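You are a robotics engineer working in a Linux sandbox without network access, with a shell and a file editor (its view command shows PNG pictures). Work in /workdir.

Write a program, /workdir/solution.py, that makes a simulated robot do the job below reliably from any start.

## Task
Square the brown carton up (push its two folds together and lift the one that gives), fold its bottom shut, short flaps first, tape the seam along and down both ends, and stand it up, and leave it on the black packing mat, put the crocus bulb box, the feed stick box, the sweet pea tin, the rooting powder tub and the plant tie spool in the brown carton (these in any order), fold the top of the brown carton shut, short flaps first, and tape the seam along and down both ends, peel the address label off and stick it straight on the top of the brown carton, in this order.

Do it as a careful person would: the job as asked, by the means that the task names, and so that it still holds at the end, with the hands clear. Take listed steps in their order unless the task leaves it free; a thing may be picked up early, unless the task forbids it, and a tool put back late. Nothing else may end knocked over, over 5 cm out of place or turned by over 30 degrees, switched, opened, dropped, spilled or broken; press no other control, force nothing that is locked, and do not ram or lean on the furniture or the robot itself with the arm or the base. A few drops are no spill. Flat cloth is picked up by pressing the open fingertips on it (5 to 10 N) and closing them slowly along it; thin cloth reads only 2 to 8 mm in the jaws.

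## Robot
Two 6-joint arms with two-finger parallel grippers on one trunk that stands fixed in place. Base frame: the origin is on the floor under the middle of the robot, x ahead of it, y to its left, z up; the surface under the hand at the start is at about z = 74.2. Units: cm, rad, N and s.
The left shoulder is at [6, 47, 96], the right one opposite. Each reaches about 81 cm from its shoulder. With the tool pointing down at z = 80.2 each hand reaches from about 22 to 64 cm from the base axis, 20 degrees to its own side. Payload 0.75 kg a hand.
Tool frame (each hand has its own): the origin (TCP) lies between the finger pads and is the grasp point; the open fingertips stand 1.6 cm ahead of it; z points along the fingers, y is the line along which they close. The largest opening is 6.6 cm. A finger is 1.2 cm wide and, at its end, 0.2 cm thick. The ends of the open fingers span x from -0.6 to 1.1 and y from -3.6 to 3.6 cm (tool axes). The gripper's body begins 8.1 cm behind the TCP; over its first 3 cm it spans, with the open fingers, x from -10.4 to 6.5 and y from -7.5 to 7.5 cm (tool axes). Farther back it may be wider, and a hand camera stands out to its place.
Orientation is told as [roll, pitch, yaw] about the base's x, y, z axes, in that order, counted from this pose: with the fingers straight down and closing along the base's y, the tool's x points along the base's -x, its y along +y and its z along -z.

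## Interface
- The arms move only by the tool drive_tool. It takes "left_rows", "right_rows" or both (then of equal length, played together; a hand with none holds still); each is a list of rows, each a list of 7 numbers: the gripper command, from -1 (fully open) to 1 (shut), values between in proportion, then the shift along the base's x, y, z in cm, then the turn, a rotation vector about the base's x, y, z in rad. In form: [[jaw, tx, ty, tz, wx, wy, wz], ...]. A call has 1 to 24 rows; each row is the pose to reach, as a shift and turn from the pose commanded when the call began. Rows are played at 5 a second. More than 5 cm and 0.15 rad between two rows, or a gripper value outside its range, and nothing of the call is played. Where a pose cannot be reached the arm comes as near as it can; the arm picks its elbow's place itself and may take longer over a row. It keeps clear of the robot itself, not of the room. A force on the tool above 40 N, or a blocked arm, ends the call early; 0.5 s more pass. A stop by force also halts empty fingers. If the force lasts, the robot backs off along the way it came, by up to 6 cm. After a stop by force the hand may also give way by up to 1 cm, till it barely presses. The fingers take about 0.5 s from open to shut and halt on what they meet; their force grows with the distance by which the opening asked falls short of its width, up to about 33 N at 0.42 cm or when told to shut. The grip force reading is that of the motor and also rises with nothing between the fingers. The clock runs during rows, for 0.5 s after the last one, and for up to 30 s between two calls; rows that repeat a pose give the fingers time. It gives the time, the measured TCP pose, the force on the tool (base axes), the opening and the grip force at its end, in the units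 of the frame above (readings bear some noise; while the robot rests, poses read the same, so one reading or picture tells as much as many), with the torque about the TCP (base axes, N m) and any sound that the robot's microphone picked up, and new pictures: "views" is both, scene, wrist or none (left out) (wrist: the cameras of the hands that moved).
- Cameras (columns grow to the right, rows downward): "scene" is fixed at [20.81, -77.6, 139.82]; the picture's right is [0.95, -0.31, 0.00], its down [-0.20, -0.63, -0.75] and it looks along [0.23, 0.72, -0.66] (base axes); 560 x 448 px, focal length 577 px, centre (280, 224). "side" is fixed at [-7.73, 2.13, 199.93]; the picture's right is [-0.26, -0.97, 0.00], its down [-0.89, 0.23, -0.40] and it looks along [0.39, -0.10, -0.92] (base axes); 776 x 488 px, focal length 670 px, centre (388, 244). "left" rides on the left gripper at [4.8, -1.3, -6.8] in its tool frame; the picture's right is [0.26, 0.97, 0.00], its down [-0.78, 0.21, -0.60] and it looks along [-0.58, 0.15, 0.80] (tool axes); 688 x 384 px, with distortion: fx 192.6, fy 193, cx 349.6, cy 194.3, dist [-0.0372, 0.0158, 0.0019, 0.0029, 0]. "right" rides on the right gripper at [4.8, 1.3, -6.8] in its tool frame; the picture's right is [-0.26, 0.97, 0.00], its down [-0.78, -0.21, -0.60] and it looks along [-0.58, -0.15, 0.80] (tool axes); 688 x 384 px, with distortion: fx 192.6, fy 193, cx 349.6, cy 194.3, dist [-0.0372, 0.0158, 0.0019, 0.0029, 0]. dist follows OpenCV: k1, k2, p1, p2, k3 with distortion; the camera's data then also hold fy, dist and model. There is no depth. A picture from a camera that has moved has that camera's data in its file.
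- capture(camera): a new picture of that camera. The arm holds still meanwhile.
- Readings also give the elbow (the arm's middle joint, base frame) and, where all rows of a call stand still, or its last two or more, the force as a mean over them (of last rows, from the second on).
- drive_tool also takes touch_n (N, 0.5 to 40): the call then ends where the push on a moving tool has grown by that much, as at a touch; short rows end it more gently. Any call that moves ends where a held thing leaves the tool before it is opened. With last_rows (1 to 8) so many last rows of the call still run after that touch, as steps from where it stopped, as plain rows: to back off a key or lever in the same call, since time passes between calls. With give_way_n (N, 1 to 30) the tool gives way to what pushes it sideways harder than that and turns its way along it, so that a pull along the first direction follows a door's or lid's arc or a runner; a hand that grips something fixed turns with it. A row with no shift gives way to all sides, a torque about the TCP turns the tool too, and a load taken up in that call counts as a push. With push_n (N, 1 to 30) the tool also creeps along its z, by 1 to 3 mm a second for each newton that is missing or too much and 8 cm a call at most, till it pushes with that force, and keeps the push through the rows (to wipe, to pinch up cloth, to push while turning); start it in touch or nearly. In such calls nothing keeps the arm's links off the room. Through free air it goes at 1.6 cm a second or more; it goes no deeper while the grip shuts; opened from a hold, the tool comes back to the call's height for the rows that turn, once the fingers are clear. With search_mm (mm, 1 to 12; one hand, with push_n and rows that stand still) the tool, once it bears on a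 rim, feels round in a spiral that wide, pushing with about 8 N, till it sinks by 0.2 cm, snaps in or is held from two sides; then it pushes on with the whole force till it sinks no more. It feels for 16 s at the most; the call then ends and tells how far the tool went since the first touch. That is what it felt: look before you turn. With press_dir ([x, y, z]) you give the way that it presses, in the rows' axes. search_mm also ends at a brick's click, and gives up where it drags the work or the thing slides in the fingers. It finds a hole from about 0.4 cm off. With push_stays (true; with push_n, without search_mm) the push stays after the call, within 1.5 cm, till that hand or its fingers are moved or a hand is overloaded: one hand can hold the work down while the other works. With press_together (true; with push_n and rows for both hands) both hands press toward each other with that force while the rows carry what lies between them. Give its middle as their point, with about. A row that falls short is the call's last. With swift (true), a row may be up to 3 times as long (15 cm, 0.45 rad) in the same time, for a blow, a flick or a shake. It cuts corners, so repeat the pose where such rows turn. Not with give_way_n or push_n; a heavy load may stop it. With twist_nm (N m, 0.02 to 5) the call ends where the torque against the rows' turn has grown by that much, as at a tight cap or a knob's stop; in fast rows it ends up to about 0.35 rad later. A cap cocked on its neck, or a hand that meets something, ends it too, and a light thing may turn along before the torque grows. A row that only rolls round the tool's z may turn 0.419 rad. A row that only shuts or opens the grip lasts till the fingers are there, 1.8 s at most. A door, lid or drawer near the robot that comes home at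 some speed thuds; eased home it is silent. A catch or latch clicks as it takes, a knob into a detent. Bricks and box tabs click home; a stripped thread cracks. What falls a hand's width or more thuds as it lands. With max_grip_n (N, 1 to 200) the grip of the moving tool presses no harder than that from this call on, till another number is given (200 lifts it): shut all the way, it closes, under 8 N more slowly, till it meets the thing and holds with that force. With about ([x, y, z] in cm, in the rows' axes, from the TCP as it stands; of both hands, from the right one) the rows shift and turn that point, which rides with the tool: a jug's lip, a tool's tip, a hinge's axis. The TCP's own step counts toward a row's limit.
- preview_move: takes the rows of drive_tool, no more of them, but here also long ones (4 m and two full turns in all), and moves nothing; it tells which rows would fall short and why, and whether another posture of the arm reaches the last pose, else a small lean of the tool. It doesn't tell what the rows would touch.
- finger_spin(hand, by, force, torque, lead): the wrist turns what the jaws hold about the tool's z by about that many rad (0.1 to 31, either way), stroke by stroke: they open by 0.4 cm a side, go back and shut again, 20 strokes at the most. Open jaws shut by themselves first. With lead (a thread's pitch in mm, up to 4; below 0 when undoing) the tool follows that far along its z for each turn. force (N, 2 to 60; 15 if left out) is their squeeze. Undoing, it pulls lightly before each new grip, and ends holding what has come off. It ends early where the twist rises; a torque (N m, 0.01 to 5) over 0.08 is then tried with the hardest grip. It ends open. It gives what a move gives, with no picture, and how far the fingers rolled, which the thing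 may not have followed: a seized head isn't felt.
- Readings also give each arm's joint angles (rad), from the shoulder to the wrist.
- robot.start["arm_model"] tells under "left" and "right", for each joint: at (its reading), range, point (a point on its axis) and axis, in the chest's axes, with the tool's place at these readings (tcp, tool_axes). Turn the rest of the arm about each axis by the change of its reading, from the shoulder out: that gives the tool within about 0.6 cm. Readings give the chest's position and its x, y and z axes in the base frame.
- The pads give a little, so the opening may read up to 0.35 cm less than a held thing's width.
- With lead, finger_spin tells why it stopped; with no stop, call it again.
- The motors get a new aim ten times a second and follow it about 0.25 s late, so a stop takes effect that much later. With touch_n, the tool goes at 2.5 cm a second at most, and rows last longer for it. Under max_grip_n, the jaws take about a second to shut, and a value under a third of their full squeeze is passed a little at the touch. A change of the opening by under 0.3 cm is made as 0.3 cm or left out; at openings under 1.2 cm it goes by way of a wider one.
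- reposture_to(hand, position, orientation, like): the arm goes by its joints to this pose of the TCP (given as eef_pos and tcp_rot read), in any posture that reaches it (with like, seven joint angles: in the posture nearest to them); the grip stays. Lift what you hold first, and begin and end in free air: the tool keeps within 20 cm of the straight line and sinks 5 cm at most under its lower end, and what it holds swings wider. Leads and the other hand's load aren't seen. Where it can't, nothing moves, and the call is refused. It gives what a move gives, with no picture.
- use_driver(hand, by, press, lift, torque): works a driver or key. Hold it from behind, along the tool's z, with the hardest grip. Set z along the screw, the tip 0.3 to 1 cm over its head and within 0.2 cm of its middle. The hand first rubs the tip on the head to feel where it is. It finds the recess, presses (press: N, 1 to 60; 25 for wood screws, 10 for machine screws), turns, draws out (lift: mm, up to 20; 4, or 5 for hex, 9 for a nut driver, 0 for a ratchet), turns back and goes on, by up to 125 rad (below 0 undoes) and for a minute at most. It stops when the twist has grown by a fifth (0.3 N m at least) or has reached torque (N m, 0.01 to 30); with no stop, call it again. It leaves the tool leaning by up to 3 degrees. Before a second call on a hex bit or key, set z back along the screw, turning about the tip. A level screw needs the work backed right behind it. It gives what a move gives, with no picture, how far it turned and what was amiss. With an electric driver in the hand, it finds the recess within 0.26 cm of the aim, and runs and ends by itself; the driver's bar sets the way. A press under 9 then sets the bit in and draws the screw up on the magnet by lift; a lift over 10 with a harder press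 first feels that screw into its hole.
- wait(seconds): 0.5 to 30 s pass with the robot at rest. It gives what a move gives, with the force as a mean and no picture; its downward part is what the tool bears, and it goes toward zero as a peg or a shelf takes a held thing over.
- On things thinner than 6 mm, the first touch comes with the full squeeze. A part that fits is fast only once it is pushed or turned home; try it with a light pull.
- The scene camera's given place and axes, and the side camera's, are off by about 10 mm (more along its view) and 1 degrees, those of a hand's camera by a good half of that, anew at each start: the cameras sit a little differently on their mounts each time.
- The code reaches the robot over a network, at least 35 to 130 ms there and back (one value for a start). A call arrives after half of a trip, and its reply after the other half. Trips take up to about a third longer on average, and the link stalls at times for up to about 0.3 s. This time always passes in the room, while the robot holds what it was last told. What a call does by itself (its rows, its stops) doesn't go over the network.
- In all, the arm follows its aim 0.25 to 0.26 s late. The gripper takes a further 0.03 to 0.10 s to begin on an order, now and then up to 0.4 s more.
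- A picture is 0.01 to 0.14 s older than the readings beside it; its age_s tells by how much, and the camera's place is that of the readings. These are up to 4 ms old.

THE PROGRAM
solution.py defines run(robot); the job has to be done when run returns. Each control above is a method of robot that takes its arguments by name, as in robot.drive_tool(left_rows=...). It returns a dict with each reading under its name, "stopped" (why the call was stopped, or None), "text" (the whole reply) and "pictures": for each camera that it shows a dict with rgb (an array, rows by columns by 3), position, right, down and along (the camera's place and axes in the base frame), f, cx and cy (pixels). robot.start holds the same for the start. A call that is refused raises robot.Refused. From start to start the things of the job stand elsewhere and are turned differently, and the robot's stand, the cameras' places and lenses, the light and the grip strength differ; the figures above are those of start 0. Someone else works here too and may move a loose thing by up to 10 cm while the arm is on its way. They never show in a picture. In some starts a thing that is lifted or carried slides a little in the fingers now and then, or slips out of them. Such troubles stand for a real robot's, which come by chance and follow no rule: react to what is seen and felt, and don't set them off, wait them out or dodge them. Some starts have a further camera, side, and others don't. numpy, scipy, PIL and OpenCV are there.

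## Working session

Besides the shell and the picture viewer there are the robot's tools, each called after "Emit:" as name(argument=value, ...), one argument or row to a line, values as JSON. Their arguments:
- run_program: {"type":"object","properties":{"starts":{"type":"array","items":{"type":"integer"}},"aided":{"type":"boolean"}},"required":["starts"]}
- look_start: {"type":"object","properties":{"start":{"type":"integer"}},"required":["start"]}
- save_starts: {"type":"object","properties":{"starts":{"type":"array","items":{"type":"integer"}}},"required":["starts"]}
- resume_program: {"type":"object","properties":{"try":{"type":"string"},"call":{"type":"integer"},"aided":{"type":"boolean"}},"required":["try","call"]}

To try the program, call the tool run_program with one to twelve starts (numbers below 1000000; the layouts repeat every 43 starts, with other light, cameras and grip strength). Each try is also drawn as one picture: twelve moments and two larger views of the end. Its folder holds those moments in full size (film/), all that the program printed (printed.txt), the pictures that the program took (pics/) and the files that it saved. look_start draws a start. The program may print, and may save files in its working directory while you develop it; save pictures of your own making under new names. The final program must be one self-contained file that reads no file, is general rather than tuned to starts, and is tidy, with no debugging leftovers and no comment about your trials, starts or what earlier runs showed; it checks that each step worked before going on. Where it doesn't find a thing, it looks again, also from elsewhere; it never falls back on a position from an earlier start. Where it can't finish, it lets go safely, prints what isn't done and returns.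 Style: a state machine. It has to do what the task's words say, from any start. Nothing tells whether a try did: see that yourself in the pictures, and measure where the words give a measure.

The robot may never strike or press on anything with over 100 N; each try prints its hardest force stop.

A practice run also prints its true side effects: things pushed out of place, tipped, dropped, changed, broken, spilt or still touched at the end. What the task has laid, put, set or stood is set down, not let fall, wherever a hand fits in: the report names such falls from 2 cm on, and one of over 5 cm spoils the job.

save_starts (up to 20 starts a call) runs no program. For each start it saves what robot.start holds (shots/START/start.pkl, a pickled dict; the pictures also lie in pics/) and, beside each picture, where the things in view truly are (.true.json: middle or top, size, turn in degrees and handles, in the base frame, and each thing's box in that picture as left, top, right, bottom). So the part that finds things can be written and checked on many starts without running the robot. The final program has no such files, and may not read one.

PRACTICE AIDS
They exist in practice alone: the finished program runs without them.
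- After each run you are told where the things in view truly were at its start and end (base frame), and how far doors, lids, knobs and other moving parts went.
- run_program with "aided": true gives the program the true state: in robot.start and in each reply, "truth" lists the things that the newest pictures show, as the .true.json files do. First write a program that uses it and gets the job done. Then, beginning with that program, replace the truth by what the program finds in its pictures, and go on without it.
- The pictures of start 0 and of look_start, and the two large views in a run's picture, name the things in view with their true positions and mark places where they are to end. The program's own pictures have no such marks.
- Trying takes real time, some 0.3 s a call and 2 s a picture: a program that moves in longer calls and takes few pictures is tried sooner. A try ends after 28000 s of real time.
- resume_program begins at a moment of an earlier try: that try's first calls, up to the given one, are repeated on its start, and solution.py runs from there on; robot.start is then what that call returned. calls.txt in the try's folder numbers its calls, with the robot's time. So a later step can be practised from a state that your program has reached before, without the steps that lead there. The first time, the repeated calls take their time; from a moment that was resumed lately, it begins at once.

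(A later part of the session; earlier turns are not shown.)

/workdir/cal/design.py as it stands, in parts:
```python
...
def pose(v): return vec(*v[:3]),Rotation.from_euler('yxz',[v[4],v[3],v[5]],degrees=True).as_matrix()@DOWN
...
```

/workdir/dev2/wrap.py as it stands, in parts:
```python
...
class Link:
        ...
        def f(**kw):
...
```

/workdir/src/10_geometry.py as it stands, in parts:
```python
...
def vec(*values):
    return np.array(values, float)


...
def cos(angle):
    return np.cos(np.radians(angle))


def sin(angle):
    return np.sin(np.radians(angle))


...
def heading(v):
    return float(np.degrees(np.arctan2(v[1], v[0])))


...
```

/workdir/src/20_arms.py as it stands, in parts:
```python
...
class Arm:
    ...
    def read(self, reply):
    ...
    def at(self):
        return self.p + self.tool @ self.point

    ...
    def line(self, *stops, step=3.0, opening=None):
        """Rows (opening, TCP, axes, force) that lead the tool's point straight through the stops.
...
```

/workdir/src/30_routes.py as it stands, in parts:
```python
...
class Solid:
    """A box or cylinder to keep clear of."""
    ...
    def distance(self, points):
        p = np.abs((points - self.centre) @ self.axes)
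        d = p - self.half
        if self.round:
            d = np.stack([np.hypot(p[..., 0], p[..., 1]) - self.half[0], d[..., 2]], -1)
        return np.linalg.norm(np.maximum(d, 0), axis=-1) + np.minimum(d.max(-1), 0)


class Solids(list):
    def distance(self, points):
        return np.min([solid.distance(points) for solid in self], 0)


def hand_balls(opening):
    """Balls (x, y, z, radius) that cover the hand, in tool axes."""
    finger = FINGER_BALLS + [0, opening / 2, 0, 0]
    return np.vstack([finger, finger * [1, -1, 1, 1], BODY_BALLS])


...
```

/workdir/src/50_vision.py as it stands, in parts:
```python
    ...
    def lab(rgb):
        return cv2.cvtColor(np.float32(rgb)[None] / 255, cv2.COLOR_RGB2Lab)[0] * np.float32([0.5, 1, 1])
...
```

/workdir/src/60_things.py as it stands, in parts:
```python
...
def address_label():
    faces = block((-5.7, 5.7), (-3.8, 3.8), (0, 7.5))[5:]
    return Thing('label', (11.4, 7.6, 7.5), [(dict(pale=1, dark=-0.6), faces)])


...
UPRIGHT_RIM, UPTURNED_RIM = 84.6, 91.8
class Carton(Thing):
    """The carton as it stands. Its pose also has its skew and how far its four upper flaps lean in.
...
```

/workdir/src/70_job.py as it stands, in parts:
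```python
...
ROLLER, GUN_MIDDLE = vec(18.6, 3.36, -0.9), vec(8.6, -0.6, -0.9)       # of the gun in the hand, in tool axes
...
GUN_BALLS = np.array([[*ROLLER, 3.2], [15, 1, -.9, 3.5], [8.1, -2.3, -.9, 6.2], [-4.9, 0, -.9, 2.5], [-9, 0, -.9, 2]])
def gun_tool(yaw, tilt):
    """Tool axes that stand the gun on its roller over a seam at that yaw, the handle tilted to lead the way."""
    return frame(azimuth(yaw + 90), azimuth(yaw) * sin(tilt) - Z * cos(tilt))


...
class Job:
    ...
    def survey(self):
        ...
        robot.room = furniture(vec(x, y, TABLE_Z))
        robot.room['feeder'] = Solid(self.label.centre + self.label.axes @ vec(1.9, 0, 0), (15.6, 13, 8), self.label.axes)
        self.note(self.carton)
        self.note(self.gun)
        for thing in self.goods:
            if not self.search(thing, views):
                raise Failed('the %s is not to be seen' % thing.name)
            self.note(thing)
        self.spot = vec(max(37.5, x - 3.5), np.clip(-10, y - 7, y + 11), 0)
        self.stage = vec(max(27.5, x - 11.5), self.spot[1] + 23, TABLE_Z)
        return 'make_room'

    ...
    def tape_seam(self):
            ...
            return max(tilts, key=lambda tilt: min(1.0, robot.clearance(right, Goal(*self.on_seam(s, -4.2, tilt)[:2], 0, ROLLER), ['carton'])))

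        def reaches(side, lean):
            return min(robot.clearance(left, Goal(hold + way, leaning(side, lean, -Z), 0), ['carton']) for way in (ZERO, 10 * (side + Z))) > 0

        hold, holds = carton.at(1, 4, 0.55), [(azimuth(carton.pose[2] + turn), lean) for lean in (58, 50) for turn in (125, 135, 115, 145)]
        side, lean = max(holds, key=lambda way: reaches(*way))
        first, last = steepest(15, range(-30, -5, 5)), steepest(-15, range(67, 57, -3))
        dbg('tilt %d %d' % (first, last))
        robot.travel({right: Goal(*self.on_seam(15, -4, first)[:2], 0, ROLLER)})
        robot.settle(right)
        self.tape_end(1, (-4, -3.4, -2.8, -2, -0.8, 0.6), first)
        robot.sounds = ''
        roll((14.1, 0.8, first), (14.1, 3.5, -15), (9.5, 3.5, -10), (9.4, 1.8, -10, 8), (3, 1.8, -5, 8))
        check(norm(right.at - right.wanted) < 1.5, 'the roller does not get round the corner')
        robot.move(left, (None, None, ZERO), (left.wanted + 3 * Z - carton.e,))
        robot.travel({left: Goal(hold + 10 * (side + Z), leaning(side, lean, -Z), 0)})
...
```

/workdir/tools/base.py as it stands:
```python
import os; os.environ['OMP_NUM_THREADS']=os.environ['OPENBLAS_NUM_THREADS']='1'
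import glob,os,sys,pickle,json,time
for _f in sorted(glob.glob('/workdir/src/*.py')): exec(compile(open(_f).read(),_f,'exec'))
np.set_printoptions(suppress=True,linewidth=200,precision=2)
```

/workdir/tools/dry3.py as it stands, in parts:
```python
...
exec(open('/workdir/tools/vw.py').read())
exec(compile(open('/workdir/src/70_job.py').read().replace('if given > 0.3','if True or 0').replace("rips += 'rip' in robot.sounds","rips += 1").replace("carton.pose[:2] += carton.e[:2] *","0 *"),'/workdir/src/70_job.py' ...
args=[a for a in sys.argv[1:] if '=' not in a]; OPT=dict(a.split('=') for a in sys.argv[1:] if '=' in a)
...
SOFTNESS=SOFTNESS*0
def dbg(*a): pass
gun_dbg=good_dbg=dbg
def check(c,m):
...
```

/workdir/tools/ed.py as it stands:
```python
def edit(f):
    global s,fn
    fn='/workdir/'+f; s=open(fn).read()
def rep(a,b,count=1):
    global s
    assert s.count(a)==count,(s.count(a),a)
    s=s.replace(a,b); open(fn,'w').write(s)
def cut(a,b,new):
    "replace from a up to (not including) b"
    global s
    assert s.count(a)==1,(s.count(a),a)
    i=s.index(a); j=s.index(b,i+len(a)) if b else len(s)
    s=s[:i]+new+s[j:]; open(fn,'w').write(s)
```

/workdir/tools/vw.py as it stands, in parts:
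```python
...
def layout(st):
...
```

```bash
cd /workdir && cat > tmp/e.py <<'EOF'
exec(open('tools/ed.py').read())
edit('src/70_job.py')
rep("""        self.spot = vec(max(37.5, x - 3.5), np.clip(-10, y - 7, y + 11), 0)
""","""        ahead = max(37.5, x - 3.5)
        self.spot = vec(ahead, max(np.clip(-10, y - 8, y + 8), ahead - 51.5), 0)        # on the mat, in reach of both hands
""")
rep("dbg('tilt %d %d' % (first, last))","dbg('tilt %d %d hold %d %d' % (first, last, heading(side) - carton.pose[2], lean))")
EOF
python3 tmp/e.py; sed -n 776,790p src/70_job.py; cat > tmp/x3.py <<'EOF'
def dbg(t='',*a):
    if t.startswith('tilt'): print(t)
EOF
sed -i 's/^def dbg(\*a): pass/def dbg(*a):\n    if "dbg" in OPT and a and a[0].startswith(OPT["dbg"]): out.append(a[0])/' tools/dry3.py; sed -i 's/^gun_dbg=good_dbg=dbg/gun_dbg=good_dbg=lambda *a:0/' tools/dry3.py; python3 tools/dry3.py 0 22 17 dbg=tilt gap=-0.3 2>/dev/null & python3 tools/dry3.py 4 33 37 dbg=tilt gap=-0.3 2>/dev/null; wait
```

```text
        side, lean = max(holds, key=lambda way: reaches(*way))
        first, last = steepest(15, range(-30, -5, 5)), steepest(-15, range(67, 57, -3))
        dbg('tilt %d %d hold %d %d' % (first, last, heading(side) - carton.pose[2], lean))
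        robot.travel({right: Goal(*self.on_seam(15, -4, first)[:2], 0, ROLLER)})
        robot.settle(right)
        self.tape_end(1, (-4, -3.4, -2.8, -2, -0.8, 0.6), first)
        robot.sounds = ''
        roll((14.1, 0.8, first), (14.1, 3.5, -15), (9.5, 3.5, -10), (9.4, 1.8, -10, 8), (3, 1.8, -5, 8))
        check(norm(right.at - right.wanted) < 1.5, 'the roller does not get round the corner')
        robot.move(left, (None, None, ZERO), (left.wanted + 3 * Z - carton.e,))
        robot.travel({left: Goal(hold + 10 * (side + Z), leaning(side, lean, -Z), 0)})
        roll((-3.5, 1.8, 10, 8), (-9, 1.7, 25, 8))
        robot.move(left, (hold + 1.5 * Z,))
        robot.move(left, (hold, None, -16 * Z), touching=True)
        roll((-12.3, 1.4, 30, 6), (-13.6, 1, 36, 5), (-14.4, 0.2, 50), (-14.8, -0.5, last))
0 tilt -30 67 hold 135 58 seal[arms -1.6 b21@788] tilt -15 64 hold 125 58 t906 n401 p102
4 square_up[r:tape -0.8 b6@180] tilt -30 67 hold 135 58 seal[arms -1.6 b21@788] tilt -10 64 hold 125 58 seal[r:feeder -1.4 b26@779] t906 n397 p102
33 tilt -30 67 hold 125 58 tilt -10 64 hold 125 58 seal[r:feeder -1.4 b26@779] t866 n373 p100
22 tilt -30 67 hold 135 58 seal[arms -1.6 b26@788] tilt -25 64 hold 125 58 t895 n387 p101
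37 tilt -30 67 hold 125 58 tilt -10 64 hold 125 58 seal[r:feeder -1.0 b26@779] t892 n387 p101
17 tilt -30 67 hold 135 58 seal[arms -1.6 b21@788] tilt -20 64 hold 125 58 t888 n389 p101
```

```bash
cd /workdir && cat > tmp/q.py <<'EOF'
exec(open('tools/vw.py').read())
exec(open('src/70_job.py').read())
exec(open('/workdir/tools/drystub.py').read())
for st in [s for s in range(40) if s!=25]:
    L=layout(st); x,y=L['mat'][:2]; lab=address_label(); lab.pose=L['label']
    F=Solid(lab.centre + lab.axes @ vec(1.9, 0, 0), (15.6, 13, 8), lab.axes)
    ahead=max(37.5,x-3.5); spot=vec(ahead,max(np.clip(-10,y-8,y+8),ahead-51.5)); o=[]
    for d in ((0,0),(-0.1,-2.5)):
        c=Carton(UPRIGHT_RIM,(*(spot+d),-45,0,90,90,90,90)); r=[]
        for tilt in (-30,-20,-10):
            T=gun_tool(-45,tilt); p=c.at(15,0.9,-4.2)-T@ROLLER; b=np.vstack([GUN_BALLS,hand_balls(2.1)]); dd=F.distance(p+b[:,:3]@T.T)-b[:,3]; r.append('%.1f(b%d)'%(dd.min(),dd.argmin()))
        o.append(' '.join(r))
    if float(o[0].split('(')[0])<2.5: print(st,vec(x,y),lab.pose.round(),*o,sep=' | ')
EOF
python3 tmp/q.py; python3 tools/pic.py 105 37 scene 55 -20 78 16 420 2 535 560
```

```text
0 | [ 38.5 -22. ] | [ 62. -32.   0.] | -1.3(b2) 0.4(b2) 1.6(b1) | -1.3(b2) 0.4(b2) 1.7(b1)
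1 | [ 43.5 -12. ] | [ 66. -22.   0.] | -0.8(b2) 1.1(b2) 2.8(b2) | -0.7(b2) 1.1(b2) 2.9(b2)
2 | [ 43.5 -17. ] | [ 68. -29.  11.] | -0.3(b2) 1.5(b2) 3.2(b2) | 0.1(b2) 1.8(b2) 3.5(b2)
3 | [38.5 -7. ] | [ 66. -19. -11.] | 0.2(b2) 1.7(b2) 3.2(b2) | 1.7(b2) 2.7(b2) 3.8(b2)
4 | [ 38.5 -17. ] | [ 58. -28.   4.] | -2.9(b1) -2.3(b1) -1.6(b1) | -2.9(b1) -2.2(b1) -1.5(b1)
5 | [ 38.5 -12. ] | [ 59. -24.  -9.] | -1.3(b2) -0.7(b1) -0.1(b1) | -1.5(b1) -1.0(b1) -0.4(b1)
6 | [ 38.5 -22. ] | [ 62. -32.   0.] | -1.3(b2) 0.4(b2) 1.6(b1) | -1.3(b2) 0.4(b2) 1.7(b1)
7 | [ 43.5 -17. ] | [ 66. -28.   1.] | -0.9(b2) 0.9(b2) 2.7(b2) | -0.9(b2) 1.0(b2) 2.7(b2)
8 | [43.5 -7. ] | [ 66. -17.   0.] | 0.3(b2) 1.6(b2) 3.0(b2) | 2.0(b2) 2.8(b2) 3.8(b2)
9 | [43.5 -7. ] | [ 66. -17.   0.] | 0.3(b2) 1.6(b2) 3.0(b2) | 2.0(b2) 2.8(b2) 3.8(b2)
10 | [ 38.5 -17. ] | [ 62. -27.   0.] | -1.3(b2) 0.4(b2) 1.6(b1) | -1.3(b2) 0.4(b2) 1.7(b1)
11 | [38.5 -7. ] | [ 64. -21.   3.] | -0.7(b2) 1.2(b2) 2.9(b2) | -0.4(b2) 1.3(b2) 3.1(b2)
12 | [ 43.5 -17. ] | [ 63. -28.   0.] | -1.3(b2) 0.1(b1) 0.7(b1) | -1.3(b2) 0.2(b1) 0.8(b1)
14 | [ 43.5 -17. ] | [ 66. -27.   0.] | -0.8(b2) 1.1(b2) 2.8(b2) | -0.8(b2) 1.1(b2) 2.9(b2)
15 | [ 43.5 -12. ] | [ 65. -23. -16.] | -1.3(b2) 0.4(b2) 2.0(b2) | -1.0(b2) 0.5(b2) 1.6(b1)
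16 | [43.5 -7. ] | [ 64. -19. -11.] | -0.6(b2) 0.1(b1) 0.7(b1) | -0.4(b1) -0.0(b1) 0.5(b1)
17 | [ 43.5 -22. ] | [ 66. -32.   0.] | -0.8(b2) 1.1(b2) 2.8(b2) | -0.8(b2) 1.1(b2) 2.9(b2)
18 | [ 43.5 -17. ] | [ 70. -31.  -1.] | 1.1(b2) 2.9(b2) 4.7(b2) | 1.2(b2) 3.0(b2) 4.8(b2)
19 | [ 38.5 -22. ] | [ 62. -32.   0.] | -1.3(b2) 0.4(b2) 1.6(b1) | -1.3(b2) 0.4(b2) 1.7(b1)
20 | [ 43.5 -17. ] | [ 67. -27.   3.] | -0.6(b2) 1.3(b2) 3.0(b2) | -0.4(b2) 1.4(b2) 3.2(b2)
21 | [38.5 -7. ] | [ 62. -17.   0.] | -0.1(b2) 1.0(b2) 1.6(b1) | 1.1(b1) 1.4(b1) 1.8(b1)
22 | [ 43.5 -22. ] | [ 69. -32.  -7.] | 0.6(b2) 2.5(b2) 4.4(b2) | 0.5(b2) 2.4(b2) 4.3(b2)
23 | [ 38.5 -12. ] | [ 66. -24.  -4.] | -0.2(b2) 1.7(b2) 3.5(b2) | -0.2(b2) 1.7(b2) 3.5(b2)
24 | [ 38.5 -12. ] | [ 62. -22.   4.] | -1.3(b2) 0.4(b2) 1.7(b1) | -1.2(b2) 0.5(b2) 1.9(b1)
26 | [38.5 -7. ] | [ 62. -19.   0.] | -1.0(b2) 0.5(b2) 1.6(b1) | 0.3(b2) 1.2(b1) 1.7(b1)
27 | [ 43.5 -17. ] | [ 65. -28. -12.] | -1.3(b2) 0.6(b2) 2.3(b2) | -1.3(b2) 0.5(b2) 2.2(b2)
28 | [ 43.5 -17. ] | [ 66. -27.   0.] | -0.8(b2) 1.1(b2) 2.8(b2) | -0.8(b2) 1.1(b2) 2.9(b2)
29 | [ 38.5 -12. ] | [ 62. -22.   0.] | -1.3(b2) 0.4(b2) 1.6(b1) | -1.2(b2) 0.4(b2) 1.7(b1)
30 | [43.5 -7. ] | [ 70. -22.   9.] | 1.4(b2) 3.0(b2) 4.7(b2) | 1.8(b2) 3.4(b2) 5.0(b2)
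31 | [43.5 -7. ] | [ 66. -17.   0.] | 0.3(b2) 1.6(b2) 3.0(b2) | 2.0(b2) 2.8(b2) 3.8(b2)
32 | [ 43.5 -12. ] | [ 66. -22.   0.] | -0.8(b2) 1.1(b2) 2.8(b2) | -0.7(b2) 1.1(b2) 2.9(b2)
33 | [38.5 -7. ] | [ 58. -17.  -6.] | -2.9(b1) -2.2(b1) -1.5(b1) | -1.1(b1) -1.1(b1) -0.9(b1)
34 | [ 38.5 -12. ] | [ 62. -22.   0.] | -1.3(b2) 0.4(b2) 1.6(b1) | -1.2(b2) 0.4(b2) 1.7(b1)
35 | [ 38.5 -17. ] | [ 62. -27.   0.] | -1.3(b2) 0.4(b2) 1.6(b1) | -1.3(b2) 0.4(b2) 1.7(b1)
36 | [ 43.5 -12. ] | [ 65. -24.  11.] | -1.1(b2) 0.7(b2) 2.2(b1) | -0.9(b2) 0.9(b2) 2.5(b2)
37 | [ 38.5 -12. ] | [ 58. -24.   0.] | -2.4(b1) -1.8(b1) -1.1(b1) | -2.3(b1) -1.7(b1) -1.1(b1)
38 | [38.5 -7. ] | [ 62. -17.   0.] | -0.1(b2) 1.0(b2) 1.6(b1) | 1.1(b1) 1.4(b1) 1.8(b1)
39 | [ 38.5 -12. ] | [ 62. -22.   0.] | -1.3(b2) 0.4(b2) 1.6(b1) | -1.2(b2) 0.4(b2) 1.7(b1)
[533, 559]
```

View /workdir/tmp/a.png

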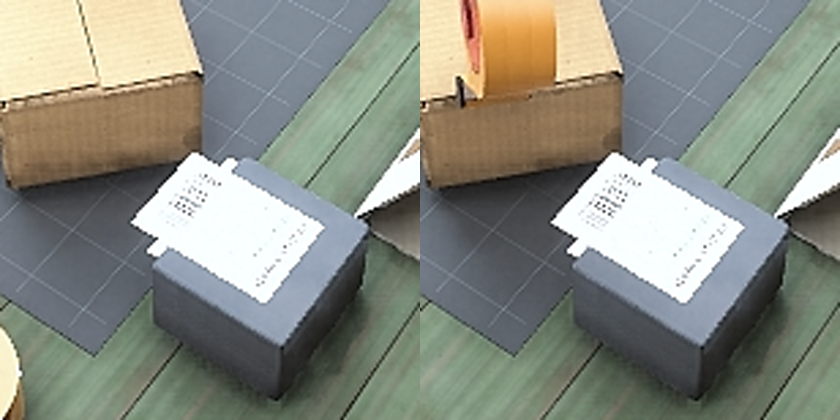

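```bash
cd /workdir && cat src/40_cameras.py | sed -n 1,60p | grep -n "def \|class " ; cat > tmp/q.py <<'EOF'
import cv2,json,glob,numpy as np,pickle
G=pickle.load(open('cal/guns.pkl','rb'))
ims=[]
for st in (0,3):
    f=glob.glob('shots/%d/pics/*side.png'%st)
    if not f: continue
    j=json.load(open(f[0][:-3]+'json')); im=cv2.imread(f[0]); x,y,yaw=G[st]; c,s=np.cos(np.radians(yaw)),np.sin(np.radians(yaw))
    u,v=np.meshgrid(np.arange(-22,6,1/24),np.arange(14,-6,-1/24))
    P=np.stack([x+c*u-s*v,y+s*u+c*v,0*u+78.5],-1)-j['position']; z=P@j['along']
    o=cv2.remap(im,(j['cx']+j['f']*(P@j['right'])/z).astype('f4'),(j['cy']+j['f']*(P@j['down'])/z).astype('f4'),cv2.INTER_CUBIC)
    for k in range(-20,6,5): cv2.line(o,((k+22)*24,0),((k+22)*24,480),(255,255,0),1)
    for k in range(-5,14,5): cv2.line(o,(0,(14-k)*24),(672,(14-k)*24),(255,255,0),1)
    ims.append(o)
cv2.imwrite('tmp/a.png',np.hstack(ims)); print(len(ims))
EOF
python3 tmp/q.py; ls runs/135_start81/pics | head -8
```

```text
9:class View:
12:    def __init__(self, name, picture, arms):
23:    def homogeneous(self, points):
26:    def pixels(self, points):
30:    def own_rays(self, pixels):
34:    def on_level(self, pixels, z):
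39:    def sample(self, image, points):
46:    def cover(self, mask, corners):
54:    def mask_robot(self):
2
205_scene.json
205_scene.png
207_scene.json
207_scene.png
209_scene.json
209_scene.png
211_scene.json
211_scene.png
```

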